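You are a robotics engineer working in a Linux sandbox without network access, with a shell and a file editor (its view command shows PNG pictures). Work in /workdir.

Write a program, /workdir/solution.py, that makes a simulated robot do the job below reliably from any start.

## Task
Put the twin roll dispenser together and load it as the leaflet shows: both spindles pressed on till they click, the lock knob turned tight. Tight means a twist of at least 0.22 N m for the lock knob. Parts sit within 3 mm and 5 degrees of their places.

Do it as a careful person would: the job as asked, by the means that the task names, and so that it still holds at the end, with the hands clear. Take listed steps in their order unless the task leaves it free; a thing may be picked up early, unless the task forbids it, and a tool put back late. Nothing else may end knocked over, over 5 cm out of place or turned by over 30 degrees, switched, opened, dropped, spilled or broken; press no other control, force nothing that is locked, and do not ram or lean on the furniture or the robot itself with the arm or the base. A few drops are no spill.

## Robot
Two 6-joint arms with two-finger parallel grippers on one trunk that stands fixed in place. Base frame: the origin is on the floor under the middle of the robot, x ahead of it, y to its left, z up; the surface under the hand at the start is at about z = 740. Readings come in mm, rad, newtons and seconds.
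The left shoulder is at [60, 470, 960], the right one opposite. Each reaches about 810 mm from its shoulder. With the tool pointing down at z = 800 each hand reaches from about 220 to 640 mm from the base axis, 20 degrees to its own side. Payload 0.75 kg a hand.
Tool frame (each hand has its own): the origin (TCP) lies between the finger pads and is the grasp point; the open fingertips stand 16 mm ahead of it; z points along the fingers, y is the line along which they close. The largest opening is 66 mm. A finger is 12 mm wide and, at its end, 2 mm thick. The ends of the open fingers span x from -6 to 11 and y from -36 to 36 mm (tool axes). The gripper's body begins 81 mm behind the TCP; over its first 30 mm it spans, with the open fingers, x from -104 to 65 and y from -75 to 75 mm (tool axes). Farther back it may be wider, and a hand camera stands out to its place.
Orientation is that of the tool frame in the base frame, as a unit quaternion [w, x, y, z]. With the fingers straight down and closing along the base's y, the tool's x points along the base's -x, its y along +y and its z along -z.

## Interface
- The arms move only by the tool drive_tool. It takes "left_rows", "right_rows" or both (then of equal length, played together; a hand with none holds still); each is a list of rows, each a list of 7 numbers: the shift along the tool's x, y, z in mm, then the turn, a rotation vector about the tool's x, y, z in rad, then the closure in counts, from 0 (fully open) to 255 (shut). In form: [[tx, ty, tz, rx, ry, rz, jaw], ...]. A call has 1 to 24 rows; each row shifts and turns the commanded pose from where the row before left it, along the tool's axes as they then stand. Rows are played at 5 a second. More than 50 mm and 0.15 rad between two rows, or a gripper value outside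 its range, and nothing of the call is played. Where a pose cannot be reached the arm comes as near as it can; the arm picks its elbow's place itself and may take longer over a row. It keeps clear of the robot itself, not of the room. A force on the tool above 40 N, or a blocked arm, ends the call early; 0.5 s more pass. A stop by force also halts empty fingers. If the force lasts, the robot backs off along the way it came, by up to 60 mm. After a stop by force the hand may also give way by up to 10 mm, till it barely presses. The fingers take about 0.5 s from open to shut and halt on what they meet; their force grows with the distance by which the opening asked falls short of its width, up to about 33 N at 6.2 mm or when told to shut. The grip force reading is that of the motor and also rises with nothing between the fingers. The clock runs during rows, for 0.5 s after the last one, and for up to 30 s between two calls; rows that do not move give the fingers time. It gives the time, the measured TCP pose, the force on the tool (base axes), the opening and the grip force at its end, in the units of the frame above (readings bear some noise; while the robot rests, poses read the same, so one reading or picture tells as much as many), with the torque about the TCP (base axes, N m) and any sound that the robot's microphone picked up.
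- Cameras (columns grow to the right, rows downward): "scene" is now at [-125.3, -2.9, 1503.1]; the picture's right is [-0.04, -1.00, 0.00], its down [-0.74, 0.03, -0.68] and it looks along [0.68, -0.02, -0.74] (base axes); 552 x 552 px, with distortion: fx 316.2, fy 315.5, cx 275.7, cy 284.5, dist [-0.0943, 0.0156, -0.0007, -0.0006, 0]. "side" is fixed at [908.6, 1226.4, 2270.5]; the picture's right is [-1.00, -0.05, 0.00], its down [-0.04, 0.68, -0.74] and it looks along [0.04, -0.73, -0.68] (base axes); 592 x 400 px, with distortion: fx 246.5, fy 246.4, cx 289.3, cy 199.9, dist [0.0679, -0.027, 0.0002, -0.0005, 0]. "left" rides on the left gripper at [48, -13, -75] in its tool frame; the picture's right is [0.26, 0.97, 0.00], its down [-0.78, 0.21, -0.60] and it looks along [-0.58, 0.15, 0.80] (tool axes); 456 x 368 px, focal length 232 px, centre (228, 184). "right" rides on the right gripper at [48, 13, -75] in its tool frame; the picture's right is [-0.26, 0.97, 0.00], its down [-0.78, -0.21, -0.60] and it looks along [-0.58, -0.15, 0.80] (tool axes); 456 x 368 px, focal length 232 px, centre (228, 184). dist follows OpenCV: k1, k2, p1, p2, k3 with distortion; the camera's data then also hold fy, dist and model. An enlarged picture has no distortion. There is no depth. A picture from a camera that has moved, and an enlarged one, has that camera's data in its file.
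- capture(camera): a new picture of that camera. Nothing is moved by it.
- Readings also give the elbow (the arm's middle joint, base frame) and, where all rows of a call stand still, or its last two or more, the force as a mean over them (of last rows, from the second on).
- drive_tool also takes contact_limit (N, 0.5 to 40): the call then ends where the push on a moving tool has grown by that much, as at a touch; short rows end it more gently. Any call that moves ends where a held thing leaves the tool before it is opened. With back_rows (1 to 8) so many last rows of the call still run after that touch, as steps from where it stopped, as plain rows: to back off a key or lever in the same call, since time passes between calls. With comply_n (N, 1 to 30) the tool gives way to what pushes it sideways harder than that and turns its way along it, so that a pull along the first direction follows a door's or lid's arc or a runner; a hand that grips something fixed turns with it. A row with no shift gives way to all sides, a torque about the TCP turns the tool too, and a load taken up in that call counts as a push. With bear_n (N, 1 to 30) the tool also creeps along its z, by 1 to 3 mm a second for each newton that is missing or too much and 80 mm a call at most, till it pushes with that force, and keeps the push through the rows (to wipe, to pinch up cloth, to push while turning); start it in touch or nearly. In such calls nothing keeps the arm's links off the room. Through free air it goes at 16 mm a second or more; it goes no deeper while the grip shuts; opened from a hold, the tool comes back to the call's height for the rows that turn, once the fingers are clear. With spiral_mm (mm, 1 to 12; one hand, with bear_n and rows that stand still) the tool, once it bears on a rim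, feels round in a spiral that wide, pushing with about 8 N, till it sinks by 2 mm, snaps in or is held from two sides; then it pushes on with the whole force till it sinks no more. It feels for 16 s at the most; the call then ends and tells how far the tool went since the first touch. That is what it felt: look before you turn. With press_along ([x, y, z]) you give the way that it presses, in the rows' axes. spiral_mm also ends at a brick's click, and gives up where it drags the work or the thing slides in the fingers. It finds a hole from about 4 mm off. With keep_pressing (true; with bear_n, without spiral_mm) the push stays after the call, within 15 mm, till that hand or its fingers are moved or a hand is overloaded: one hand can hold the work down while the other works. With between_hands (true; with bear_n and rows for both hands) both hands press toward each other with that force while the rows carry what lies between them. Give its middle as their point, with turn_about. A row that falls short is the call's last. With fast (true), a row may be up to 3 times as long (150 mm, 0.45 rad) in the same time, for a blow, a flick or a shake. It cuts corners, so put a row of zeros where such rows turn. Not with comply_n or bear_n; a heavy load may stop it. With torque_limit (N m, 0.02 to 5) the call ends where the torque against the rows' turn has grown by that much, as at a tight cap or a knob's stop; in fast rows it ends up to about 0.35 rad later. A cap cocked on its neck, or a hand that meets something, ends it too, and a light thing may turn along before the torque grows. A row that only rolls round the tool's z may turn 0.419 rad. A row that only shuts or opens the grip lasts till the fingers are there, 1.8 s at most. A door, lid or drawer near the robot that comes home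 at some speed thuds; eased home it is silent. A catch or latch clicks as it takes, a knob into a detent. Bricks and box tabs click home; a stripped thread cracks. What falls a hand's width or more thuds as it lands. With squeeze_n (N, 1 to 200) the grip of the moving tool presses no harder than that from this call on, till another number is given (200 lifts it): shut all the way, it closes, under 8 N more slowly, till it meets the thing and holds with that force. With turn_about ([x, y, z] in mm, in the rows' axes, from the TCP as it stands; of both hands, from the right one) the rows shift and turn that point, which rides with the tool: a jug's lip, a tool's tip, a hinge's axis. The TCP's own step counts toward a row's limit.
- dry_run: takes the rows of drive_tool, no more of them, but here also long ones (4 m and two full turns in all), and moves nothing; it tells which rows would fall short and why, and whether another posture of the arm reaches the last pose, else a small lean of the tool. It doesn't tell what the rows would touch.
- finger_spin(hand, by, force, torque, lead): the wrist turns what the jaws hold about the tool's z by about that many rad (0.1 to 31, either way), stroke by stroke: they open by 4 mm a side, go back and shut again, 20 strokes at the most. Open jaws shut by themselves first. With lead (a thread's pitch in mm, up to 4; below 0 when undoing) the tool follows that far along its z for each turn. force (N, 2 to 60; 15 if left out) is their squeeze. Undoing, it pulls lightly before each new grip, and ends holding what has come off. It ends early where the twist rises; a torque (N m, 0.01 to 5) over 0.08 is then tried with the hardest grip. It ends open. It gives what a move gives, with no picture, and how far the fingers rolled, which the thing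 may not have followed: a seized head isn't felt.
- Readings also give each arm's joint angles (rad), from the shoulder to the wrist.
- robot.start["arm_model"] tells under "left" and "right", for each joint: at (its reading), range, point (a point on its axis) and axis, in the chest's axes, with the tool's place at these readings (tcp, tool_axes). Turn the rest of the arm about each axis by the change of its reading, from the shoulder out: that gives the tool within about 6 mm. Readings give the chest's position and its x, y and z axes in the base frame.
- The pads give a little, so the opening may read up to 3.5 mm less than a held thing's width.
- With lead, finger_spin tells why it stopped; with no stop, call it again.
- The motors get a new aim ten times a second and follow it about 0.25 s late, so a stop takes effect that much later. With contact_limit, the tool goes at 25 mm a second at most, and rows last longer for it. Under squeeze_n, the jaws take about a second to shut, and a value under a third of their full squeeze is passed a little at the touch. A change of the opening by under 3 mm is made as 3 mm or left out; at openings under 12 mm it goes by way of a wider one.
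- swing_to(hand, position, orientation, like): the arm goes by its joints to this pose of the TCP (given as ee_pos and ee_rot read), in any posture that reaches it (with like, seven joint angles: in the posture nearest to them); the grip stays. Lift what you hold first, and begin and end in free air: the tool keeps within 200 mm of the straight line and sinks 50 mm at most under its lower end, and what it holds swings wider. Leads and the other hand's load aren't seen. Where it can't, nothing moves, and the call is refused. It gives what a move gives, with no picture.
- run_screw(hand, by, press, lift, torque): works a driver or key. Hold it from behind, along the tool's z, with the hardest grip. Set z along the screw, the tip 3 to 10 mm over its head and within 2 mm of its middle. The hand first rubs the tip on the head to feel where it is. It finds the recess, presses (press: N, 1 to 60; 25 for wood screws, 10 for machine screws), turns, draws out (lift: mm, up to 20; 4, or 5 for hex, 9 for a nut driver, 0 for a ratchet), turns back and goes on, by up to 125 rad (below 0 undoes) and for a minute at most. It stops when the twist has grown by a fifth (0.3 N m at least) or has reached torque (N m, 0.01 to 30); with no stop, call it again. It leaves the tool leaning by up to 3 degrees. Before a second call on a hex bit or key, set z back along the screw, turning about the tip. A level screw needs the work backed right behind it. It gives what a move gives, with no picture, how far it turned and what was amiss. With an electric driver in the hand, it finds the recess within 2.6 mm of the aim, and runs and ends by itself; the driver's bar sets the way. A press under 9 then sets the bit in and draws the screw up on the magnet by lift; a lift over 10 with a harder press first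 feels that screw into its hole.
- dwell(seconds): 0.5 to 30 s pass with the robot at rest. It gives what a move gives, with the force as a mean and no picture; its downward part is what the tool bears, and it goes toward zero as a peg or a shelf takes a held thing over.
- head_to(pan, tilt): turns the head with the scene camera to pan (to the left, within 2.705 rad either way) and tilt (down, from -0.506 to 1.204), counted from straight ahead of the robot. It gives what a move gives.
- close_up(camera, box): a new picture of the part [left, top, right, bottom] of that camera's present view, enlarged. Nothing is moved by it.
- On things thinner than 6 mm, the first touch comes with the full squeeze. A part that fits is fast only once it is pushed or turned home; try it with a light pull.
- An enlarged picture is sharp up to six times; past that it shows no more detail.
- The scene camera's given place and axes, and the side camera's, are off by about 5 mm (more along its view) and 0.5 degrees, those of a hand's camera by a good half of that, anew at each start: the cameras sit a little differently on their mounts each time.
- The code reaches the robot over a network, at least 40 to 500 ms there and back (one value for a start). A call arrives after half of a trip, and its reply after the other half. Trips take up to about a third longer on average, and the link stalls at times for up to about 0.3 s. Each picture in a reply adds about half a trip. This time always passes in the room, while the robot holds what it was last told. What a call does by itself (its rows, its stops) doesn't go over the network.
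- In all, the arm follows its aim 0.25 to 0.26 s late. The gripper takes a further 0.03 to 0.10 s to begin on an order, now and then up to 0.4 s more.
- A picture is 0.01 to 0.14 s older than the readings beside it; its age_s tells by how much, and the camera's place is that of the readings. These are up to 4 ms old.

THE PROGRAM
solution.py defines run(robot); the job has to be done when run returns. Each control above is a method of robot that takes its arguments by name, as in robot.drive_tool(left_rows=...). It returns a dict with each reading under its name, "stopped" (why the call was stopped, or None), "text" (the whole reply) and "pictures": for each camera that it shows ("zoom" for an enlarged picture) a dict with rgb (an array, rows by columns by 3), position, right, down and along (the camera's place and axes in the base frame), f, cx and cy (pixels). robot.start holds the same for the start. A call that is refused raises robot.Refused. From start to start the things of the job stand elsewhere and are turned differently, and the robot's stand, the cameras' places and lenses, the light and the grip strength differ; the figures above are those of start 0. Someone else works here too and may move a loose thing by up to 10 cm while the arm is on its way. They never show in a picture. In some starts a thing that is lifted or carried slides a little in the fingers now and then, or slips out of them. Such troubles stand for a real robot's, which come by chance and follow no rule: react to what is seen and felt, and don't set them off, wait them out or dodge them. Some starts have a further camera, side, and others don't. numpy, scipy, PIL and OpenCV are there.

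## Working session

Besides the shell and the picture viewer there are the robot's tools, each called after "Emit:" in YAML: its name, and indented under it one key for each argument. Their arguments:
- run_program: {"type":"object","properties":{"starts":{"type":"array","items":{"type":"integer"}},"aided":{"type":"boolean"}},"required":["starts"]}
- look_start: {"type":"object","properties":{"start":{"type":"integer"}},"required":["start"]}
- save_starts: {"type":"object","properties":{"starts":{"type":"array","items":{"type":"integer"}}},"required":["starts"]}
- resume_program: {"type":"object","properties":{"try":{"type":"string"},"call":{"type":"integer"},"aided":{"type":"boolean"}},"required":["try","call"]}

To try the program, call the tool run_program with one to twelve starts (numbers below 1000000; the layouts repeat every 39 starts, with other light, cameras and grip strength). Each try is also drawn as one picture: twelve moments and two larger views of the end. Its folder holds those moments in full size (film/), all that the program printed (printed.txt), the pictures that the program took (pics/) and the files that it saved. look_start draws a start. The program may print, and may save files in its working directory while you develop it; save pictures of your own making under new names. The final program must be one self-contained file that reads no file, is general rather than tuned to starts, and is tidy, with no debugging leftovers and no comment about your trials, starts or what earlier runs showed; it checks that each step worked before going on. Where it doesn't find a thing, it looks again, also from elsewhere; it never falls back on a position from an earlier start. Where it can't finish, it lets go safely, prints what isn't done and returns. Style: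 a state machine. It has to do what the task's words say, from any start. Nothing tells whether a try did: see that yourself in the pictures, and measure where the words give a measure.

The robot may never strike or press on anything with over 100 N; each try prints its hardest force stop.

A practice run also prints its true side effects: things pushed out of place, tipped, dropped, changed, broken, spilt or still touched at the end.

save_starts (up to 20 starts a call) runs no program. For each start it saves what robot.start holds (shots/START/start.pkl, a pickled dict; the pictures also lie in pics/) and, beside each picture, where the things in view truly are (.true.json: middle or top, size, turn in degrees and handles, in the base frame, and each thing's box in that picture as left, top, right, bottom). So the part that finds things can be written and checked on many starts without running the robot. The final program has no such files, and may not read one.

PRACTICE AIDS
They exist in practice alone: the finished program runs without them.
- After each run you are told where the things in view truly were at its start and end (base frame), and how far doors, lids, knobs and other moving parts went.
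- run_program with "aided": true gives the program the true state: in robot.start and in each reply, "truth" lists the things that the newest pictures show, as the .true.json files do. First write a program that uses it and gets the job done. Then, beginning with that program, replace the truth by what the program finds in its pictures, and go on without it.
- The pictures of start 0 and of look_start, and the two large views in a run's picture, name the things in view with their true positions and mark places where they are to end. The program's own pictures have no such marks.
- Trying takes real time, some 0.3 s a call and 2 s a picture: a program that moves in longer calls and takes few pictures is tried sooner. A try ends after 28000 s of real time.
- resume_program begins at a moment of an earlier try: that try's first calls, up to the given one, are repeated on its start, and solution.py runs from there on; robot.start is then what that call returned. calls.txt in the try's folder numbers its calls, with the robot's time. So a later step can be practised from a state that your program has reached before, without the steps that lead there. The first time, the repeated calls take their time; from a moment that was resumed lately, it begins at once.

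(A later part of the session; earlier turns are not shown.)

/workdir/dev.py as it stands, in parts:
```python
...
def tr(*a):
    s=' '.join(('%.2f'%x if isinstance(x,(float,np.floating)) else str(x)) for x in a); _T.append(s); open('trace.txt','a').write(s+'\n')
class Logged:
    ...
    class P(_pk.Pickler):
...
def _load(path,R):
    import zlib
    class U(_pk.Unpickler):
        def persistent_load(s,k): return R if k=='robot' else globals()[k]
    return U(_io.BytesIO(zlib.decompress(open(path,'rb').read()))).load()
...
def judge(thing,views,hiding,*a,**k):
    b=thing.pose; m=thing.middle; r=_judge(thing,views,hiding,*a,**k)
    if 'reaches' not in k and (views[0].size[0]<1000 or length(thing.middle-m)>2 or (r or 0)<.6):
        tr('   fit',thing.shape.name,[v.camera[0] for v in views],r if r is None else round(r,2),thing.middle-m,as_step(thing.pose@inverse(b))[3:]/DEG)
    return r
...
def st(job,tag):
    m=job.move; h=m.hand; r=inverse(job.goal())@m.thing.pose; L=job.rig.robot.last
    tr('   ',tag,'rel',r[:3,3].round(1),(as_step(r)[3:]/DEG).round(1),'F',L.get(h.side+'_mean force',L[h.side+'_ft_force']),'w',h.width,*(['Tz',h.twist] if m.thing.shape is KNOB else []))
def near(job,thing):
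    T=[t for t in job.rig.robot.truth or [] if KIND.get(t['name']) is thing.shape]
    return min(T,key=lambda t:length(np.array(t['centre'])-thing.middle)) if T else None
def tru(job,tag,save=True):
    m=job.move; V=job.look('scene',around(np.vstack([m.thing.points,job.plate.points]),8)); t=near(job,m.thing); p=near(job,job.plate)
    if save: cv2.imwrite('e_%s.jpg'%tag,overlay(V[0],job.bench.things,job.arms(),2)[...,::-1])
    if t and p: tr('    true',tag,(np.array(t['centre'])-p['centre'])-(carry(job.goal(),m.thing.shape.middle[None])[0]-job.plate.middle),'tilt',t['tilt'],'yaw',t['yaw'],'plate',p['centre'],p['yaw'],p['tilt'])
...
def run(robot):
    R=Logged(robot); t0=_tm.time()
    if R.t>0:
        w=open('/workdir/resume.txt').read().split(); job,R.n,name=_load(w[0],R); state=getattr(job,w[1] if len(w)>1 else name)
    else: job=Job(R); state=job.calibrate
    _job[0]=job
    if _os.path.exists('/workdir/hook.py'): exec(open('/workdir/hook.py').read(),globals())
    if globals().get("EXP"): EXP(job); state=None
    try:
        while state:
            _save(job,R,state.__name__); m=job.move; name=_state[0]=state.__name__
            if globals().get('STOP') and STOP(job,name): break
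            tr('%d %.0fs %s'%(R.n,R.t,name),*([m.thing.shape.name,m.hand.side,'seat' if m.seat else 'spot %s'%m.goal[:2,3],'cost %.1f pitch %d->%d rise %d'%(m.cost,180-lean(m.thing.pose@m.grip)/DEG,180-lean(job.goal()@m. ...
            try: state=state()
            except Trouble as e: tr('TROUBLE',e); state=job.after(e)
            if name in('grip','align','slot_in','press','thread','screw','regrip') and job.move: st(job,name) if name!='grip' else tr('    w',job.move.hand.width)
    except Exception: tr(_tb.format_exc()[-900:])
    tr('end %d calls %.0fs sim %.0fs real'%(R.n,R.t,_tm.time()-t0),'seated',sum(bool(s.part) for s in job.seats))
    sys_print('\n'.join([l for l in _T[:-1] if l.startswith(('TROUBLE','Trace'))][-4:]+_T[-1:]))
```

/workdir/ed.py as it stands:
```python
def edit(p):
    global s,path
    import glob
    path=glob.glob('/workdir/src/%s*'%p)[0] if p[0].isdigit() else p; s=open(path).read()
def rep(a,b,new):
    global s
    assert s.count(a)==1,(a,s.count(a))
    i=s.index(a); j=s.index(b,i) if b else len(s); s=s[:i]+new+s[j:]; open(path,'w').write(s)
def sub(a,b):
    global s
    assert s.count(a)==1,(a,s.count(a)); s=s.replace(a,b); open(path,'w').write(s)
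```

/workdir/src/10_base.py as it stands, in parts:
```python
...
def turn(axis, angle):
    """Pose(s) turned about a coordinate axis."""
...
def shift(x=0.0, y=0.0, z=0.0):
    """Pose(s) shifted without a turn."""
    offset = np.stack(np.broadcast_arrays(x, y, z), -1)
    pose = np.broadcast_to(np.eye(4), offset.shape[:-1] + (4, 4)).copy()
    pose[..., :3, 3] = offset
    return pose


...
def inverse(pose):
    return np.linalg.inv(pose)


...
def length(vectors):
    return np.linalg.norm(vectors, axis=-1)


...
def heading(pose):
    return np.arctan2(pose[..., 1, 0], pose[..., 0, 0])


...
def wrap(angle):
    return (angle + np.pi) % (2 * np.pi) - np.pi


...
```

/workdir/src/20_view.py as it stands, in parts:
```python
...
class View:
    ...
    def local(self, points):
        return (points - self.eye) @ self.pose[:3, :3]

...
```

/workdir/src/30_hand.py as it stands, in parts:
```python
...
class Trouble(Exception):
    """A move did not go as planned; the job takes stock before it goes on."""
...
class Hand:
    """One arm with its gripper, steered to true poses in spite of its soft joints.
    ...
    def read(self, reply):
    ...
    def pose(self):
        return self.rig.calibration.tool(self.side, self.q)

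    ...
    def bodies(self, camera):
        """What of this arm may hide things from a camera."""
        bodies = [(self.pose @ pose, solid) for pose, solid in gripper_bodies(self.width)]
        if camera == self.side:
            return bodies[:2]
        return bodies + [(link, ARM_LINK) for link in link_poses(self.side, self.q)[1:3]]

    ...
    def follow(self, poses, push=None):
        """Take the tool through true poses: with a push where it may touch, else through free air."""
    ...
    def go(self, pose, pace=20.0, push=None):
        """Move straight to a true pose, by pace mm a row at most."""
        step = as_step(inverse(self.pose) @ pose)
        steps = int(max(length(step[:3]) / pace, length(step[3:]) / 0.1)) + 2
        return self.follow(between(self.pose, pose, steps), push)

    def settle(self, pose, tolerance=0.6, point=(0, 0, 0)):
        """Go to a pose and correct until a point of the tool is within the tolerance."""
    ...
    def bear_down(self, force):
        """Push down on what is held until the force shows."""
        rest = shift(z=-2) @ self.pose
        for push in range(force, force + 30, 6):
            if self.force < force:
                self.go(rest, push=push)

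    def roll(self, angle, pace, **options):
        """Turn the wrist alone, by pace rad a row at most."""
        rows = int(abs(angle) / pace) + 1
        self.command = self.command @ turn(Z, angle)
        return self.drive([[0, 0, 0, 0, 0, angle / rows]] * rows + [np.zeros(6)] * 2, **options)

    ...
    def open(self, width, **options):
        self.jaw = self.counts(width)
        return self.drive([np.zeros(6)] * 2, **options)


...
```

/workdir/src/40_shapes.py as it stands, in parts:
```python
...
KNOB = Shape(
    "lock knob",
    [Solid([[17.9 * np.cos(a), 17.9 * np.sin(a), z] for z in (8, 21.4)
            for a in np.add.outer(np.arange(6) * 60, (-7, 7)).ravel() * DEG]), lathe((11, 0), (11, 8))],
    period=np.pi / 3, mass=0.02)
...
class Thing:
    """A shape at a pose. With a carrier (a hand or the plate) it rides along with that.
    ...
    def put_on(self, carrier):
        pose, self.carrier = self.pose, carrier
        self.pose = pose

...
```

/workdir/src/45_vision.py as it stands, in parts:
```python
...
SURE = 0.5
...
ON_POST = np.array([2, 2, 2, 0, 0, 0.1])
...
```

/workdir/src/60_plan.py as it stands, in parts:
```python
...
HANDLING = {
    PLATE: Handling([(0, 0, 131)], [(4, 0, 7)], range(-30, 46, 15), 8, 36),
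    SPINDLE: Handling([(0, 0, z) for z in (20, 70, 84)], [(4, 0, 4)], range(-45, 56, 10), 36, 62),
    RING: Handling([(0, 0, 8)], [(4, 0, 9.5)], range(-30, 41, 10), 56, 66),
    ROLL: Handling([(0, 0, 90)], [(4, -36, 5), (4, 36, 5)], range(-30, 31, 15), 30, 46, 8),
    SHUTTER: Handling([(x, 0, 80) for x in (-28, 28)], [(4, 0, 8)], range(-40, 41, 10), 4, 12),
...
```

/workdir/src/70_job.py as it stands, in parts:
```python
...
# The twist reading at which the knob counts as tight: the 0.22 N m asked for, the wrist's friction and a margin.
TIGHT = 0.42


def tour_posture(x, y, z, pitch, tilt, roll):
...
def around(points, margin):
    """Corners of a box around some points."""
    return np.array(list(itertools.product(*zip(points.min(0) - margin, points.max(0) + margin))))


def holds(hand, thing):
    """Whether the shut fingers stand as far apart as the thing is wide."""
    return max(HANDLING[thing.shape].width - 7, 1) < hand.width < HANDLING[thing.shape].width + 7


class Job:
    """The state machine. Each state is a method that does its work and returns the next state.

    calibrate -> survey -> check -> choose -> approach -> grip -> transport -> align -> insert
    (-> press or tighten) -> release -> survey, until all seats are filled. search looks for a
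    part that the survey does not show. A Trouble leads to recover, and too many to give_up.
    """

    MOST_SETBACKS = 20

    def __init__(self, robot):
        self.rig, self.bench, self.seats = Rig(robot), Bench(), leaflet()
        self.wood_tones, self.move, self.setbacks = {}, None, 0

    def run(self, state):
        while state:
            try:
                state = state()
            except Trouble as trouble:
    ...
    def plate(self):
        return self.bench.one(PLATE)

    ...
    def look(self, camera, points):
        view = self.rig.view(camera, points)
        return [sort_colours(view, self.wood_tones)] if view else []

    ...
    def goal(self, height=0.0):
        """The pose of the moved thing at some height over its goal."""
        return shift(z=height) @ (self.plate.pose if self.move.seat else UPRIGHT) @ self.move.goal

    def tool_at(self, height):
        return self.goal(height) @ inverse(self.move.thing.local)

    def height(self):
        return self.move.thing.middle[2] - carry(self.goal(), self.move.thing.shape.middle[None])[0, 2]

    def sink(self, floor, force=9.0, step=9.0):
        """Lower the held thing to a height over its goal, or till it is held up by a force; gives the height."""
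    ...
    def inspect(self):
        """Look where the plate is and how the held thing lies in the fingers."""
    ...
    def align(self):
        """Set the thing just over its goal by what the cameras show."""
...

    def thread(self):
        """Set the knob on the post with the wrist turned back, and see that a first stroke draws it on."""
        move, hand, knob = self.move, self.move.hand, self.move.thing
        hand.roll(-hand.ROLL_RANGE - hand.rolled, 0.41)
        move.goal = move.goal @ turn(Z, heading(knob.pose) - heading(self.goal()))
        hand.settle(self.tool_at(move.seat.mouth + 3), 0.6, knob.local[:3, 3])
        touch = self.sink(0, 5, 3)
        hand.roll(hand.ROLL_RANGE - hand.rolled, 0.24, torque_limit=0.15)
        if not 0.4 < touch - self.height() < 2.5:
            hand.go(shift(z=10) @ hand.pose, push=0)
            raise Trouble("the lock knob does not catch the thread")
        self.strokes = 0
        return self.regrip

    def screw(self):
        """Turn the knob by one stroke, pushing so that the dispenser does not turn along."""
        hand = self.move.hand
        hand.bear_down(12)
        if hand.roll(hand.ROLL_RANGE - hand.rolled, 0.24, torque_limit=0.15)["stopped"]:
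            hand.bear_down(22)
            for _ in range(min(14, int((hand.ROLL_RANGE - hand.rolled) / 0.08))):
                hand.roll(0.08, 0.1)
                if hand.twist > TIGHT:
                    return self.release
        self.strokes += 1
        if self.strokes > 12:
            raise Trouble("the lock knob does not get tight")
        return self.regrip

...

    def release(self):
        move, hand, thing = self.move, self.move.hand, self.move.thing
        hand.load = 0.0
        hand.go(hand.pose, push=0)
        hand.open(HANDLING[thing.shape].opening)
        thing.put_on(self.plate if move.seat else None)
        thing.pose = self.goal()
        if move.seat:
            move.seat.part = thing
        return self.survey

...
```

```bash
cd /workdir; cat runs/042_start12/calls.log | cut -c1-140; grep -h "true a\|true b" runs/03[78]_start12/trace.txt; sed -n 1,6p runs/039_start12/calls.log | cut -c1-140
```

```text
422 707.2 drive_tool right {} p[366.8, -87.9, 909.8] F[-3.6, -4.6, -1.2] w34.9 g23.8  
423 708.7 drive_tool right {} p[366.8, -86.4, 906.0] F[0.6, 2.5, 2.1] w34.9 g24.1  
424 710.1 drive_tool right {} p[366.1, -86.6, 906.0] F[4.7, 7.3, -1.2] w34.9 g24.2  
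425 711.5 drive_tool right {} p[366.0, -86.7, 906.2] F[5.4, 6.5, -0.7] w34.9 g24.2  
426 712.9 drive_tool right {} p[366.0, -86.8, 906.4] F[4.0, 6.7, -0.7] w34.9 g23.5  
427 714.4 drive_tool right {} p[366.8, -87.5, 906.5] F[2.6, 5.8, -0.7] w34.9 g24.2  
428 715.8 drive_tool right {} p[367.5, -86.7, 903.1] F[1.2, 1.6, 1.7] w34.9 g23.7  
429 717.2 drive_tool right {} p[367.5, -86.4, 902.1] F[-2.6, -3.3, 7.2] w34.9 g23.5  
430 722.7 drive_tool right {'torque_limit': 0.15} p[370.2, -88.7, 902.2] F[1.3, 0.8, 10.7] w34.9 g23.9  
431 723.5 drive_tool right {'torque_limit': 0.15} p[370.2, -88.6, 902.2] F[1.2, 0.5, 8.6] w34.9 g23.6  
432 724.9 drive_tool right {} p[370.1, -88.1, 910.7] F[0.3, 0.4, -3.7] w34.9 g23.7  
    true a [ 2.   0.  14.8] tilt 2 yaw 150.00 plate [361.0, -88.0, 811.0] -90.00 0
    true b [3.  1.  8.8] tilt 2 yaw 150.00 plate [361.0, -88.0, 811.0] -90.00 0
    true a [ 2.   0.  13.8] tilt 2 yaw 150.00 plate [361.0, -88.0, 811.0] -90.00 0
    true b [2.  0.  9.8] tilt 1 yaw 150.00 plate [361.0, -89.0, 811.0] -90.00 0
    true b [2.  0.  7.8] tilt 0 yaw 150.00 plate [361.0, -88.0, 811.0] -90.00 0
    true b [2.  0.  7.8] tilt 0 yaw 150.00 plate [361.0, -88.0, 811.0] -90.00 0
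    true b [2.  0.  7.8] tilt 0 yaw 150.00 plate [361.0, -88.0, 811.0] -90.00 0
420 703.3 drive_tool right {} p[366.3, -88.8, 907.6] F[5.8, 8.1, 0.6] w34.9 g23.7  
421 705.0 drive_tool right {} p[366.7, -89.1, 903.3] F[-0.9, -1.4, 1.5] w34.9 g24.0  
422 706.6 drive_tool right {} p[366.7, -88.9, 902.3] F[-1.8, -1.3, 10.3] w34.9 g24.0  
423 710.2 drive_tool right {'torque_limit': 0.15} p[366.5, -87.5, 900.3] F[-3.0, -3.5, 3.8] w34.9 g23.6  
425 711.8 drive_tool right {} p[366.4, -87.5, 899.6] F[-0.6, 0.1, 1.2] w46.1 g0.1  
426 715.7 drive_tool right {} p[367.7, -88.6, 897.9] F[2.6, 2.9, 0.9] w46.1 g0.0  
```

```bash
cd /workdir; cat > hook.py <<'E'
def EXP(job):
    m=job.move; h=m.hand; th=m.thing; R=job.rig.robot; G=m.goal.copy()
    Hand.go=_go
    def rel(): return (th.pose[:3,3]-(job.plate.pose@G)[:3,3]).round(1)
    def true():
        job.look('scene',around(job.plate.points,8)); t=near(job,th); p=near(job,job.plate); return np.array(t['centre'])-p['centre']-[0,0,75],t['tilt'],p['centre'][:2]
    tr('local',th.local[:3,3],'q',h.q)
    for dx,dy in [(0,0),(1,0),(-1,0),(0,1),(0,-1),(2,0),(-2,0)]:
        job.inspect(); P=shift(dx,dy)@job.plate.pose@G; T=lambda z,a=0,x=0,y=0: shift(x,y,z)@P@turn(Z,-a)@inverse(th.local)
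        h.settle(T(10.5),.5,th.local[:3,3]); h.go(T(6),2,2); a=rel(); f=h.force
        d=h.pose; out=[]
        for k in range(3):
            h.roll(.5,.15); out.append(rel())
        tr('off',dx,dy,'touch',a,f,'roll',*out,*true())
        h.go(shift(y=4)@h.pose,2,2); tr('      side',rel(),*true())
        h.go(shift(y=-4)@h.pose,2,2)
        h.roll(-2.0,.3); h.go(shift(z=8)@h.pose,2,0); tr('      up',rel(),*true()); h.go(T(16),5)
E
./rs 41 421 thread
```

```text
/workdir/runs/041_start12/snap_421_thread.pkl thread
```

Emit:
resume_program:
  try: "041_start12"
  call: 421
  aided: true

```text
start 12: the program ran to its end; ended at 879 s after 122 calls; force stops 0; side effects: dp knob is still touched; picture: runs/043_start12/film.png
truly, at the start (base frame, mm): back plate middle [494.0, -78.0, 811.0], turned -89.0 degrees; dispenser cover middle [511.0, -462.0, 805.0], turned -79.0 degrees; shutter middle [364.0, -320.0, 793.0], turned -88.0 degrees; brake ring middle [288.0, 151.0, 745.0], turned -76.0 degrees; pink toilet roll middle [447.0, 161.0, 789.0], turned 165.0 degrees; brake ring middle [338.0, -5.0, 745.0], turned 23.0 degrees; pink toilet roll middle [401.0, 340.0, 789.0], turned 94.0 degrees; lock knob middle [287.0, -318.0, 751.0], turned -95.0 degrees; roll spindle middle [332.0, -136.0, 758.0], turned 168.0 degrees; roll spindle middle [582.0, 329.0, 758.0], turned -162.0 degrees; slotted block middle [364.0, -320.0, 754.0], turned -88.0 degrees
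truly, at the end (base frame, mm): back plate middle [353.0, -100.0, 811.0], turned -88.0 degrees; dispenser cover middle [353.0, -101.0, 809.0], turned -88.0 degrees; shutter middle [291.0, -147.0, 789.0], turned -88.0 degrees; pink toilet roll middle [353.0, -36.0, 803.0], turned 126.0 degrees; pink toilet roll middle [356.0, -163.0, 803.0], turned 20.0 degrees; lock knob middle [352.0, -95.0, 903.0], turned 139.0 degrees; slotted block middle [363.0, -320.0, 754.0], turned -87.0 degrees; dispenser leaflet middle [758.0, -55.0, 873.0], turned -105.0 degrees
end 543 calls 879s sim 189s real seated 8
```

```bash
cd /workdir; cat runs/043_start12/trace.txt | cut -c1-170 
```

```text
local [-1.22 -0.14 21.27] q [ 0.93  0.54  1.3  -0.1   1.33 -1.65]
   fit cover ['r', 's'] 0.89 [ 0.12 -0.01  0.  ] [ 0.    0.   -0.01]
   fit lock knob ['r', 's'] 0.76 [0.07 0.32 0.9 ] [0.74 1.3  0.01]
off 0 0 touch [-0.5 -0.2  8.1] 7.49 roll [0.1 0.  7.8] [0.6 0.1 7.3] [ 1.2 -0.2  7.2] [0. 0. 7.] 0 [361.0, -88.0]
      side [2.5 1.5 7.4] [0. 0. 7.] 0 [362.0, -86.0]
      up [-0.6 -0.4 14.4] [ 0. -1. 15.] 1 [361.0, -87.0]
   fit cover ['r', 's'] 0.89 [0.51 0.85 0.  ] [0.   0.   0.09]
   fit lock knob ['r', 's'] 0.82 [ 0.62 -0.37 -0.08] [-0.05  0.03 -0.01]
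off 1 0 touch [ 1.7 -0.6  8. ] 9.73 roll [ 1.9 -0.6  7.6] [ 1.8 -0.5  7.2] [ 2.  -0.7  7. ] [0. 0. 7.] 0 [362.0, -87.0]
      side [2.8 0.3 7.1] [0. 0. 7.] 0 [363.0, -86.0]
      up [-1.6 -1.5 13. ] [ 0.  0. 13.] 1 [360.0, -88.0]
   fit cover ['r', 's'] 0.90 [-0.75 -0.82  0.  ] [0.   0.   0.19]
   fit lock knob ['r', 's'] 0.85 [-0.35  0.32  0.31] [1.   1.86 0.  ]
off -1 0 touch [-0.2 -0.4  9. ] 0.16 roll [ 0.1 -0.6  7.5] [ 0.8 -0.6  7.4] [ 1.4 -0.9  7.5] [0. 0. 7.] 0 [360.0, -88.0]
      side [ 1.9 -0.5  7.5] [0. 0. 7.] 0 [360.0, -88.0]
      up [-1.6 -2.9 15.6] [ 0.  0. 16.] 2 [359.0, -90.0]
   fit cover ['r', 's'] 0.90 [-1.31 -1.92  0.  ] [ 0.    0.   -0.09]
   fit lock knob ['r', 's'] 0.83 [ 0.13 -0.19 -0.24] [0.74 1.44 0.03]
off 0 1 touch [-0.2  0.5  7.5] 4.58 roll [0.5 1.  7.1] [1.7 1.  6.5] [2.6 0.4 6.5] [0. 0. 7.] 0 [359.0, -89.0]
      side [3.1 1.4 6.6] [0. 0. 7.] 0 [360.0, -88.0]
      up [-2.1 -2.5 16.5] [ 0.  0. 18.] 2 [358.0, -91.0]
   fit cover ['r', 's'] 0.90 [-1.19 -0.86  0.  ] [ 0.    0.   -0.38]
   fit lock knob ['r', 's'] 0.85 [ 0.47 -0.21  0.52] [ 0.96  1.83 -0.13]
off 0 -1 touch [-0.  -1.5  7.2] 5.88 roll [ 0.6 -1.1  6.2] [ 1.4 -1.2  5.5] [ 2.2 -1.8  5.4] [0. 0. 7.] 0 [357.0, -92.0]
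      side [ 2.2 -1.7  5.3] [0. 0. 7.] 0 [357.0, -92.0]
      up [-2.6 -6.2 14.1] [-1. -1. 16.] 4 [356.0, -94.0]
   fit cover ['r', 's'] 0.91 [-2.44 -3.11  0.  ] [0.   0.   0.13]
   fit lock knob ['r', 's'] 0.77 [-0.62  0.33  1.36] [ 1.25  2.15 -0.07]
off 2 0 touch [ 1.9 -0.2  7.4] 11.83 roll [2.6 0.1 6.3] [4.1 0.2 5.5] [ 5.1 -0.3  5.2] [0. 0. 7.] 0 [357.0, -93.0]
      side [5.6 0.4 5.1] [0. 0. 7.] 0 [357.0, -93.0]
      up [-0.  -5.9  9.9] [ 0. -1. 15.] 5 [356.0, -97.0]
   fit cover ['r', 's'] 0.91 [-0.44 -3.18  0.  ] [0.   0.   0.78]
   fit lock knob ['r', 's'] 0.60 [-0.53  0.32  5.08] [ 0.85  1.5  -0.02]
   fit lock knob ['r', 's'] 0.54 [-0.04 -0.02  3.81] [-0.66 -1.15 -0.04]
   fit lock knob ['r', 's'] 0.56 [-1.5   1.01  5.69] [ 1.    1.8  -0.01]
   fit lock knob ['r', 's'] 0.50 [ 0.9  -0.53  3.67] [-0.43 -0.71 -0.05]
   fit lock knob ['r', 's'] 0.59 [-2.59  1.55  6.48] [1.69 2.99 0.03]
off -2 0 touch [-1.2 -0.6  6.9] 9.04 roll [-0.   0.2  5.3] [ 2.  -0.9  6.5] [ 2.7 -1.8  7.3] [0. 0. 7.] 0 [354.0, -97.0]
      side [3.9 0.  7.3] [0. 0. 7.] 0 [355.0, -95.0]
      up [-1.  -4.6 11.2] [-1.  0. 13.] 7 [353.0, -100.0]
end 543 calls 879s sim 189s real seated 8
```

```bash
cd /workdir; python3 - <<'E'
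from ed import *
edit('70')
rep("    def thread(self):","    def screw(self):",'''    def thread(self):
        """Set the knob on the post with the wrist turned back, and see that a first stroke draws it on."""
        move, hand, knob = self.move, self.move.hand, self.move.thing
        hand.roll(-hand.ROLL_RANGE - hand.rolled, 0.41)
        move.goal = move.goal @ turn(Z, heading(knob.pose) - heading(self.goal()))
        aim = np.zeros(2)
        for _ in range(4):
            hand.settle(shift(*aim) @ self.tool_at(move.seat.mouth + 3), 0.6, knob.local[:3, 3])
            touch = self.sink(0, 5, 3)
            miss = (knob.pose - self.goal())[:2, 3]
            aim -= 0.5 * miss
            if length(miss) < 1:
                break
        stroke = np.arange(0, 2 * hand.ROLL_RANGE, 0.14)
        hand.follow(self.goal(touch - 1 - LEAD * stroke) @ turn(Z, -stroke) @ inverse(knob.local), push=4)
        if 0.5 < touch - self.height() < 3.5:
            self.inspect()
            if length((knob.pose - self.goal())[:2, 3]) < 1.8:
                self.strokes = 0
                return self.regrip
        hand.roll(-hand.ROLL_RANGE - 0.2 - hand.rolled, 0.41)
        hand.go(shift(z=12) @ hand.pose, 3, push=0)
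        raise Trouble("the lock knob does not catch the thread")

''')
sub('''TIGHT = 0.42
''','''TIGHT = 0.42
LEAD = 1.25 / (2 * np.pi)
''')
E
cat > hook.py <<'E'
def EXP(job):
    m=job.move; hand=h=m.hand; th=m.thing; R=job.rig.robot
    def true():
        job.look('scene',around(job.plate.points,8)); t=near(job,th); p=near(job,job.plate); return np.array(t['centre'])-p['centre']-[0,0,75],t['tilt'],p['centre'][:2]
    for k in range(6):
        try:
            job.thread(); st(job,'OK'); tr('TRUE',*true())
            hand.roll(-hand.ROLL_RANGE - 0.2 - hand.rolled, 0.41); hand.go(shift(z=12) @ hand.pose, 3, push=0)
        except Trouble as e: tr('NO',e)
        m.goal=m.goal@turn(Z,heading(th.pose)-heading(job.goal())-.5)
        h.go(job.tool_at(25)); job.align()
E
./rs 41 421 thread
```

```text
/workdir/runs/041_start12/snap_421_thread.pkl thread
```

Emit:
resume_program:
  try: "041_start12"
  call: 421
  aided: true

```text
start 12: the program ran to its end; ended at 934 s after 145 calls; force stops 0; side effects: dp knob is still touched; picture: runs/044_start12/film.png
truly, at the start (base frame, mm): back plate middle [494.0, -78.0, 811.0], turned -89.0 degrees; dispenser cover middle [511.0, -462.0, 805.0], turned -79.0 degrees; shutter middle [364.0, -320.0, 793.0], turned -88.0 degrees; brake ring middle [288.0, 151.0, 745.0], turned -76.0 degrees; pink toilet roll middle [447.0, 161.0, 789.0], turned 165.0 degrees; brake ring middle [338.0, -5.0, 745.0], turned 23.0 degrees; pink toilet roll middle [401.0, 340.0, 789.0], turned 94.0 degrees; lock knob middle [287.0, -318.0, 751.0], turned -95.0 degrees; roll spindle middle [332.0, -136.0, 758.0], turned 168.0 degrees; roll spindle middle [582.0, 329.0, 758.0], turned -162.0 degrees; slotted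 block middle [364.0, -320.0, 754.0], turned -88.0 degrees
truly, at the end (base frame, mm): back plate middle [359.0, -86.0, 811.0], turned -90.0 degrees; dispenser cover middle [359.0, -86.0, 809.0], turned -90.0 degrees; shutter middle [297.0, -132.0, 789.0], turned -90.0 degrees; pink toilet roll middle [361.0, -23.0, 803.0], turned 124.0 degrees; pink toilet roll middle [360.0, -150.0, 803.0], turned 18.0 degrees; lock knob middle [358.0, -86.0, 899.0], turned -169.0 degrees; slotted block middle [363.0, -320.0, 754.0], turned -87.0 degrees; dispenser leaflet middle [758.0, -55.0, 873.0], turned -105.0 degrees
end 566 calls 934s sim 227s real seated 8
```

```bash
cd /workdir; cat runs/044_start12/trace.txt | cut -c1-130 | grep -v "fit cover"
```

```text
    424 p0 to 8 rel [-0.9  0.3  8.4] [-0.1 -0.1 -0.1] F [0.92, 1.76, 2.31] w 34.90 Tz -0.01
    425 p0 to 5 rel [-0.7  0.9  7.7] [ 0.  -0.1 -0.1] F [0.22, 0.72, 5.03] w 34.90 Tz -0.01
    431 p0 to 8 rel [-0.4 -0.   7. ] [0.1 0.3 0.1] F [0.23, -0.22, 3.05] w 34.90 Tz 0.01
    432 p0 to 4 rel [-0.3  0.2  7. ] [0.1 0.2 0.1] F [-0.7, -1.74, 10.23] w 34.90 Tz -0.01
   fit lock knob ['r', 's'] 0.61 [ 0.37  0.17 -0.07] [-0.3  -0.04  0.05]
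    OK rel [ 0.6 -0.5  5.5] [-0.4 -0.2 55.7] F [0.49, 0.14, 8.9] w 34.90 Tz 0.01
TRUE [0. 0. 6.] 0 [361.0, -86.0]
    439 p0 to 18 rel [-0.5 -2.1 18.1] [-0.   0.3 11. ] F [-0.07, 0.14, -4.24] w 34.90 Tz 0.00
   fit lock knob ['r', 's'] 0.88 [0.06 0.43 1.59] [-0.17  0.98  0.01]
   fit lock knob ['r', 's'] 0.92 [-0.23  0.24 -0.14] [ 0.14 -0.48 -0.04]
    451 p0 to 8 rel [-0.  -0.4  7.6] [-0.1  0.2  0. ] F [-1.3, -1.61, 2.25] w 34.90 Tz 0.00
    452 p0 to 5 rel [ 0.1 -0.3  7.6] [-0.1  0.2  0. ] F [-0.34, -0.08, 9.38] w 34.90 Tz -0.08
   fit lock knob ['r', 's'] 0.77 [ 0.35  0.19 -0.5 ] [-0.55 -0.01  0.05]
    OK rel [ 0.4 -0.5  5.7] [-0.5 -0.  55.3] F [3.83, 5.53, 4.11] w 34.90 Tz 0.08
TRUE [0. 0. 6.] 0 [361.0, -86.0]
    459 p0 to 18 rel [-0.7 -1.8 17.9] [-0.8  1.1 10. ] F [-0.13, 0.19, -3.47] w 34.90 Tz 0.02
   fit lock knob ['r', 's'] 0.88 [-0.47  0.32  1.95] [ 0.11 -0.16 -0.04]
   fit lock knob ['r', 's'] 0.92 [ 0.3   0.15 -0.24] [ 0.22 -1.09 -0.04]
    475 p0 to 7 rel [0.5 0.5 7.8] [ 0. -0.  0.] F [-0.59, -1.4, 7.08] w 34.90 Tz -0.04
    476 p0 to 5 rel [0.5 0.5 7.8] [ 0. -0.  0.] F [-1.58, -1.84, 6.18] w 34.90 Tz -0.06
   fit lock knob ['r', 's'] 0.81 [ 0.21 -0.04 -1.01] [-0.54  0.    0.13]
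    OK rel [ 0.6 -0.1  5.7] [-0.5  0.  55.9] F [5.29, 6.96, 2.61] w 34.90 Tz 0.03
TRUE [0. 0. 6.] 0 [361.0, -86.0]
    483 p0 to 18 rel [-1.7 -0.3 19.6] [-0.3  0.6 10.3] F [0.8, 1.03, -3.35] w 34.90 Tz 0.02
   fit lock knob ['r', 's'] 0.85 [-0.1   0.1   1.57] [ 0.11 -0.14  0.01]
   fit lock knob ['r', 's'] 0.92 [ 0.23  0.19 -0.05] [ 0.43 -1.85 -0.  ]
    500 p0 to 6 rel [-0.1 -0.4  7.7] [-0.1  0.1  0.4] F [0.88, 2.39, 5.55] w 34.90 Tz -0.06
    501 p0 to 5 rel [-0.  -0.3  7.7] [-0.1  0.1  0.3] F [-0.96, -0.04, 6.52] w 34.90 Tz -0.04
   fit lock knob ['r', 's'] 0.84 [ 0.23 -0.33 -0.67] [-0.05 -0.05  0.03]
    OK rel [ 0.6 -0.4  5.8] [-0.4  0.2 55.5] F [-5.06, -6.15, 2.28] w 34.90 Tz 0.06
TRUE [0. 0. 6.] 0 [358.0, -87.0]
    508 p0 to 18 rel [ 0.7  0.3 17.5] [-0.5 -0.8 11.9] F [0.08, 0.5, -3.95] w 34.90 Tz -0.03
   fit lock knob ['r', 's'] 0.82 [ 0.53 -0.2   1.94] [ 0.   -0.04  0.01]
   fit lock knob ['r', 's'] 0.90 [-0.07  0.04 -0.42] [ 0.02 -0.03  0.  ]
    523 p0 to 9 rel [ 0.1 -0.3  8.3] [0.2 0.1 0.2] F [1.77, 2.35, 3.92] w 34.90 Tz -0.07
    524 p0 to 5 rel [0.5 0.  7.7] [ 0.3 -0.1  0. ] F [1.12, 2.09, 11.01] w 34.90 Tz -0.02
   fit lock knob ['r', 's'] 0.75 [-0.01  0.33 -0.54] [-0.23  0.01  0.01]
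    OK rel [ 0.9 -0.2  5.9] [-0.  -0.3 55.4] F [-3.45, -4.64, 5.31] w 34.90 Tz 0.04
TRUE [0. 0. 6.] 0 [359.0, -86.0]
    531 p0 to 18 rel [ 1.   0.2 14.3] [-0.6 -0.7 12.3] F [0.2, 0.63, -3.53] w 34.90 Tz 0.01
   fit lock knob ['r', 's'] 0.83 [0.21 0.14 2.09] [ 0.03  0.04 -0.01]
   fit lock knob ['r', 's'] 0.93 [-0.13  0.02 -0.41] [ 0.13 -0.52 -0.03]
    549 p0 to 12 rel [ 0.4 -0.6 10.4] [ 0.1 -0.2  0.1] F [0.64, 1.58, 2.16] w 34.90 Tz -0.02
    550 p0 to 7 rel [ 0.7 -0.6  7.6] [ 0.1 -0.2  0.1] F [0.98, 0.6, 6.52] w 34.90 Tz -0.01
    551 p0 to 5 rel [ 0.7 -0.4  7.6] [ 0.2 -0.1 -0.1] F [0.34, 0.9, 12.62] w 34.90 Tz -0.01
   fit lock knob ['r', 's'] 0.81 [ 0.19  0.03 -0.38] [-0.07 -0.03 -0.01]
    OK rel [ 0.7 -0.4  6.1] [-0.1 -0.1 55.1] F [-3.62, -5.51, 4.45] w 34.90 Tz 0.08
TRUE [0. 0. 6.] 0 [359.0, -87.0]
    558 p0 to 17 rel [ 1.1 -0.3 14.2] [-0.6 -1.  11.2] F [0.41, 0.76, -3.97] w 33.60 Tz -0.01
   fit lock knob ['r', 's'] 0.80 [0.16 0.03 2.97] [ 0.05 -0.18 -0.04]
   fit lock knob ['r', 's'] 0.85 [-0.06  0.32 -0.18] [ 0.02  0.07 -0.06]
end 566 calls 934s sim 227s real seated 8
```

```bash
cd /workdir; cat > hook.py <<'E'
def STOP(job,name):
    if name in('regrip','release') and job.move.thing.shape is KNOB: tru(job,'k',0)
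    return name=='recover'
E
./rs 41 421 thread
```

```text
/workdir/runs/041_start12/snap_421_thread.pkl thread
```

Emit:
resume_program:
  try: "041_start12"
  call: 421
  aided: true

```text
start 12: the program ran to its end; ended at 922 s after 135 calls; force stops 0; side effects: none; picture: runs/045_start12/film.png
truly, at the start (base frame, mm): back plate middle [494.0, -78.0, 811.0], turned -89.0 degrees; dispenser cover middle [511.0, -462.0, 805.0], turned -79.0 degrees; shutter middle [364.0, -320.0, 793.0], turned -88.0 degrees; brake ring middle [288.0, 151.0, 745.0], turned -76.0 degrees; pink toilet roll middle [447.0, 161.0, 789.0], turned 165.0 degrees; brake ring middle [338.0, -5.0, 745.0], turned 23.0 degrees; pink toilet roll middle [401.0, 340.0, 789.0], turned 94.0 degrees; lock knob middle [287.0, -318.0, 751.0], turned -95.0 degrees; roll spindle middle [332.0, -136.0, 758.0], turned 168.0 degrees; roll spindle middle [582.0, 329.0, 758.0], turned -162.0 degrees; slotted block middle [364.0, -320.0, 754.0], turned -88.0 degrees
truly, at the end (base frame, mm): back plate middle [360.0, -84.0, 811.0], turned -82.0 degrees; dispenser cover middle [361.0, -84.0, 809.0], turned -82.0 degrees; shutter middle [306.0, -138.0, 789.0], turned -82.0 degrees; pink toilet roll middle [354.0, -21.0, 803.0], turned 132.0 degrees; pink toilet roll middle [371.0, -147.0, 803.0], turned 26.0 degrees; lock knob middle [360.0, -84.0, 886.0], turned 157.0 degrees
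end 556 calls 920s sim 206s real seated 9
```

```bash
cd /workdir; cat runs/045_start12/trace.txt | cut -c1-130 | grep -v "p0 to"
```

```text
421 706s thread
   fit cover ['r', 's'] 0.94 [0.35 0.95 0.  ] [ 0.    0.   -0.12]
   fit lock knob ['r', 's'] 0.62 [ 0.13  0.32 -0.06] [ 0.11 -0.03  0.03]
    thread rel [ 0.7 -0.3  6. ] [ 0.1  0.1 56.1] F [0.58, 1.02, 9.74] w 34.90 Tz 0.01
    true k [0.  0.  6.8] tilt 0 yaw -93.00 plate [361.0, -86.0, 811.0] -90.00 0
440 736s regrip
   fit lock knob ['r'] 0.92 [-0.41  0.29  0.18] [0.   0.   0.49]
    regrip rel [-0.1 -0.3  6.1] [-0.  -0.  56.7] F [-2.49, -4.16, 0.66] w 34.60 Tz 0.01
448 749s screw
    449 p12 to 4 rel [ 0.1 -0.3  6.1] [ 0.2 -0.2 56.7] F [1.19, 0.91, 15.48] w 34.60 Tz 0.01
    screw rel [ 0.5 -0.5  4.7] [  0.   -0.1 111.6] F [0.02, -0.61, 9.86] w 34.60 Tz 0.11
    true k [0.  0.  5.8] tilt 0 yaw -39.00 plate [361.0, -86.0, 811.0] -90.00 0
452 757s regrip
   fit lock knob ['r'] 0.92 [0.02 0.78 0.48] [0.   0.   0.29]
    regrip rel [-0.3  0.1  4.9] [  0.   -0.  111.9] F [-3.25, -4.78, -0.15] w 34.60 Tz 0.08
458 766s screw
    459 p12 to 3 rel [-0.1  0.2  4.8] [ -0.   -0.1 111.9] F [1.96, 2.11, 14.26] w 34.60 Tz -0.01
    screw rel [ 0.2 -1.   3.5] [  0.3   0.4 171.6] F [-0.86, -2.0, 11.87] w 34.60 Tz 0.06
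    true k [0.  0.  4.8] tilt 0 yaw 22.00 plate [361.0, -86.0, 811.0] -90.00 0
461 773s regrip
   fit lock knob ['r'] 0.90 [-0.32  0.43  0.55] [0.   0.   0.07]
    regrip rel [-0.7 -0.2  3.8] [  0.   -0.  171.5] F [4.08, 5.92, -0.09] w 34.90 Tz 0.01
468 784s screw
    469 p12 to 2 rel [-0.5  0.   3.9] [ -0.1  -0.4 171.5] F [-1.01, -0.68, 15.79] w 34.90 Tz -0.02
    screw rel [-0.3 -0.3  2.4] [   0.3    0.2 -128.2] F [-0.05, 0.57, 13.53] w 34.90 Tz 0.03
    true k [0.  0.  3.8] tilt 0 yaw 82.00 plate [360.0, -86.0, 811.0] -90.00 0
471 791s regrip
   fit lock knob ['r'] 0.92 [0.03 1.44 2.65] [0.   0.   0.13]
    regrip rel [-1.2  0.1  2.6] [   0.     0.  -128.1] F [5.96, 7.93, -0.12] w 34.20 Tz -0.02
479 804s screw
    480 p12 to 1 rel [-0.8  0.3  2.8] [   0.2    0.3 -128.1] F [0.18, 0.11, 15.16] w 34.20 Tz -0.05
    screw rel [-0.6  0.1  1.5] [  0.4  -0.1 -67.9] F [-0.66, -0.72, 12.03] w 34.60 Tz 0.03
    true k [0.  0.  2.8] tilt 0 yaw 142.00 plate [360.0, -85.0, 811.0] -90.00 0
482 811s regrip
   fit lock knob ['r'] 0.93 [-0.88  0.64  2.77] [ 0.    0.   -0.36]
    regrip rel [-1.4  0.5  1.4] [ -0.   -0.  -68.3] F [-3.2, -4.92, -0.15] w 34.60 Tz 0.08
488 821s screw
    489 p12 to -1 rel [-1.2  0.6  1.2] [  0.3   0.1 -68.3] F [-1.02, -1.45, 13.21] w 34.60 Tz -0.03
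    screw rel [-0.7  0.2 -0.7] [ 0.3 -0.6 -7.5] F [1.65, 1.52, 11.96] w 34.60 Tz 0.05
    true k [0.  0.  1.8] tilt 0 yaw -157.00 plate [360.0, -85.0, 811.0] -90.00 0
491 828s regrip
   fit lock knob ['r'] 0.92 [-0.2   0.38  1.8 ] [0.   0.   0.52]
    regrip rel [-1.5  0.5  0.9] [ 0.   0.  -7.1] F [-4.05, -5.32, 0.06] w 34.90 Tz 0.00
497 838s screw
    498 p12 to -1 rel [-1.5  0.6  1. ] [ 0.1 -0.1 -7.1] F [0.13, 0.03, 15.57] w 34.90 Tz -0.02
    screw rel [-0.6  0.8 -0.7] [-0.  -0.5 53.4] F [-0.9, -1.71, 10.51] w 34.90 Tz 0.06
    true k [0.  0.  0.8] tilt 0 yaw -95.00 plate [360.0, -84.0, 811.0] -90.00 0
500 845s regrip
   fit lock knob ['r'] 0.89 [0.07 1.53 2.08] [0.   0.   0.82]
    regrip rel [-1.6  1.5 -0.2] [ 0.  -0.  54.2] F [5.97, 8.39, -0.23] w 34.60 Tz 0.01
507 856s screw
    508 p12 to -2 rel [-1.4  1.7 -0.2] [ 0.3 -0.2 54.1] F [2.14, 2.75, 14.86] w 34.60 Tz -0.03
   ! 509 stopped in row 8 (right hand): the torque grew by the amount asked; the commanded pose is now the measured one stopped in
    510 p22 to -4 rel [-2.   2.4 -1.7] [  1.    0.3 -29.5] F [0.71, 0.68, 12.87] w 34.60 Tz -0.07
    511 p28 to -4 rel [-2.   2.4 -1.8] [  0.8   0.4 -29.3] F [-3.21, -4.52, 14.89] w 34.60 Tz -0.09
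    512 p34 to -4 rel [-1.9  2.1 -3. ] [  0.6   0.3 -29. ] F [-4.24, -5.85, 18.28] w 34.60 Tz -0.07
    513 p40 to -4 rel [-2.   2.3 -4.8] [  0.3   0.3 -28.7] F [-4.35, -6.35, 21.54] w 34.60 Tz -0.06
    514 p46 to -4 rel [-2.3  0.9 -5.2] [  0.8   0.4 -28.7] F [7.7, 10.0, 15.86] w 34.60 Tz -0.03
    screw rel [-2.6 -6.  -7.2] [ -0.2  -0.4 -90.3] F [-1.77, -3.35, 17.84] w 33.60 Tz 0.32
    true k [0.  1.  0.8] tilt 0 yaw 150.00 plate [358.0, -86.0, 811.0] -91.00 0
529 884s regrip
   fit lock knob ['r'] 0.53 [ 2.13  1.28 -1.75] [ 0.    0.   -3.48]
    regrip rel [-0.8 -1.9  1.4] [  0.    0.  -92.1] F [-4.39, -5.23, 0.24] w 34.60 Tz -0.04
538 897s screw
    539 p12 to -1 rel [-0.6 -1.8  1.4] [  0.2   0.1 -92.1] F [1.32, 1.59, 15.07] w 34.60 Tz -0.01
   ! 540 stopped in row 2 (right hand): the torque grew by the amount asked; the commanded pose is now the measured one stopped in
    541 p22 to -2 rel [ 0.8 -2.2 -0. ] [  0.2  -0.1 -94.3] F [-3.24, -4.41, 18.9] w 34.60 Tz -0.03
    542 p28 to -2 rel [ 1.2 -2.2 -2.7] [  0.2  -0.  -94.9] F [2.23, 1.92, 22.61] w 34.20 Tz -0.10
    screw rel [ 0.1 -2.8 -5.9] [   0.1   -0.5 -104.4] F [-0.11, -1.81, 20.9] w 34.60 Tz 0.51
    true k [0.  0.  0.8] tilt 0 yaw 157.00 plate [359.0, -88.0, 811.0] -82.00 0
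546 906s release
548 909s survey
   fit cover ['s'] 0.89 [-0.49  2.57  0.  ] [0.  0.  8.4]
555 920s check
   fit cover ['s'] 0.94 [ 0.05 -0.02  0.  ] [0.   0.   0.02]
   fit lock knob ['s'] 0.86 [ 2.08 -0.21 -2.51] [ 0.86  1.43 -0.44]
556 920s choose
end 556 calls 920s sim 206s real seated 9
```

```bash
cd /workdir; python3 - <<'E'
from ed import *
edit('70')
rep("    def screw(self):","    def release(self):",'''    def screw(self):
        """Turn the knob by one stroke, pushing so that the dispenser does not turn along."""
        hand = self.move.hand
        hand.bear_down(8)
        self.snug = bool(hand.roll(hand.ROLL_RANGE - hand.rolled, 0.24, torque_limit=0.15)["stopped"])
        return self.regrip

    def tighten(self):
        """Turn the snug knob on in small steps until the twist shows that it is tight."""
        hand, twists = self.move.hand, [0]
        hand.bear_down(12)
        while len(twists) < 16:
            hand.roll(0.08, 0.1)
            twists.append(hand.twist)
            if np.mean(twists[-2:]) > TIGHT and self.height() > -4:
                return self.release
        self.snug = max(twists) > 0.25
        return self.regrip

    def regrip(self):
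        """Let the knob go, turn the wrist back and take the knob again where the camera shows it."""
        hand, knob = self.move.hand, self.move.thing
        hand.go(hand.pose, push=0)
        hand.open(HANDLING[KNOB].opening)
        knob.put_on(self.plate)
        self.strokes += 1
        if self.strokes > self.MOST_STROKES:
            return self.give_up
        hand.roll(-KNOB.period * int((hand.ROLL_RANGE + 0.1 + hand.rolled) / KNOB.period), 0.41)
        seen = Thing(KNOB, shift(*knob.pose[:3, 3]) @ turn(Z, heading(knob.pose)))
        views = self.look(hand.side, around(knob.points, 10))
        if (judge(seen, views, hand.bodies(hand.side), ON_POST) or 0) > SURE:
            knob.pose = seen.pose
        yaw = heading(hand.pose) + wrap(6 * (heading(knob.pose) - heading(hand.pose))) / 6
        hand.settle(shift(*knob.pose[:3, 3] + (0, 0, 24)) @ turn(Z, yaw) @ turn(X, np.pi), 1.0)
        hand.open(0)
        knob.put_on(hand)
        if not holds(hand, knob):
            self.strokes = 0
            raise Trouble("the lock knob is not on the post")
        return self.tighten if self.snug else self.screw

''')
sub('''                self.strokes = 0
                return self.regrip''','''                return self.regrip''')
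sub("TIGHT = 0.42","TIGHT = 0.4")
sub("    MOST_SETBACKS = 20\n","    MOST_SETBACKS = 20\n    MOST_STROKES = 13\n")
sub('''        self.wood_tones, self.move, self.setbacks = {}, None, 0
''','''        self.wood_tones, self.move, self.setbacks = {}, None, 0
        self.strokes, self.snug = 0, False
''')
edit('dev.py')
sub("'screw','regrip')","'screw','regrip','tighten')")
sub("        w=open('/workdir/resume.txt').read().split(); job,R.n,name=_load(w[0],R);","        w=open('/workdir/resume.txt').read().split(); job,R.n,name=_load(w[0],R); job.__dict__={**Job(R).__dict__,**job.__dict__};")
sub("Hand.go=_g\n","Hand.go=_g\n_roll=Hand.roll\ndef _r(s,a,*b,**k):\n    r=_roll(s,a,*b,**k)\n    if abs(a)<.1: tr('      twist',s.twist,s.force)\n    return r\nHand.roll=_r\n")
E
./rs 45 500 regrip
```

```text
/workdir/ regripls: cannot access 'runs/045_*/snap_500[._]*pkl': No such file or directory
```

Emit:
resume_program:
  try: "045_start12"
  call: 500
  aided: true

```text
start 12: the program crashed; ended at 845 s after 0 calls; force stops 0; side effects: dp knob is still touched; picture: runs/046_start12/film.png
truly, at the start (base frame, mm): back plate middle [494.0, -78.0, 811.0], turned -89.0 degrees; dispenser cover middle [511.0, -462.0, 805.0], turned -79.0 degrees; shutter middle [364.0, -320.0, 793.0], turned -88.0 degrees; brake ring middle [288.0, 151.0, 745.0], turned -76.0 degrees; pink toilet roll middle [447.0, 161.0, 789.0], turned 165.0 degrees; brake ring middle [338.0, -5.0, 745.0], turned 23.0 degrees; pink toilet roll middle [401.0, 340.0, 789.0], turned 94.0 degrees; lock knob middle [287.0, -318.0, 751.0], turned -95.0 degrees; roll spindle middle [332.0, -136.0, 758.0], turned 168.0 degrees; roll spindle middle [582.0, 329.0, 758.0], turned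 -162.0 degrees; slotted block middle [364.0, -320.0, 754.0], turned -88.0 degrees
truly, at the end (base frame, mm): back plate middle [360.0, -84.0, 811.0], turned -90.0 degrees; dispenser cover middle [361.0, -84.0, 809.0], turned -90.0 degrees; shutter middle [299.0, -130.0, 789.0], turned -91.0 degrees; pink toilet roll middle [363.0, -21.0, 803.0], turned 124.0 degrees; pink toilet roll middle [362.0, -148.0, 803.0], turned 18.0 degrees; lock knob middle [360.0, -84.0, 886.0], turned -95.0 degrees; slotted block middle [363.0, -320.0, 754.0], turned -87.0 degrees; dispenser leaflet middle [758.0, -55.0, 873.0], turned -105.0 degrees
Traceback (most recent call last):
  File "solution.py", line 2088, in run
    w=open('/workdir/resume.txt').read().split(); job,R.n,name=_load(w[0],R); job.__dict__={**Job(R).__dict__,**job.__dict__}; state=getattr(job,w[1] if len(w)>1 else name)
                                                               ~~~~~^^^^^^^^
  File "solution.py", line 2039, in _load
    return U(_io.BytesIO(zlib.decompress(open(path,'rb').read()))).load()
                                         ~~~~^^^^^^^^^^^
IsADirectoryError: [Errno 21] Is a directory: '/workdir/'
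```

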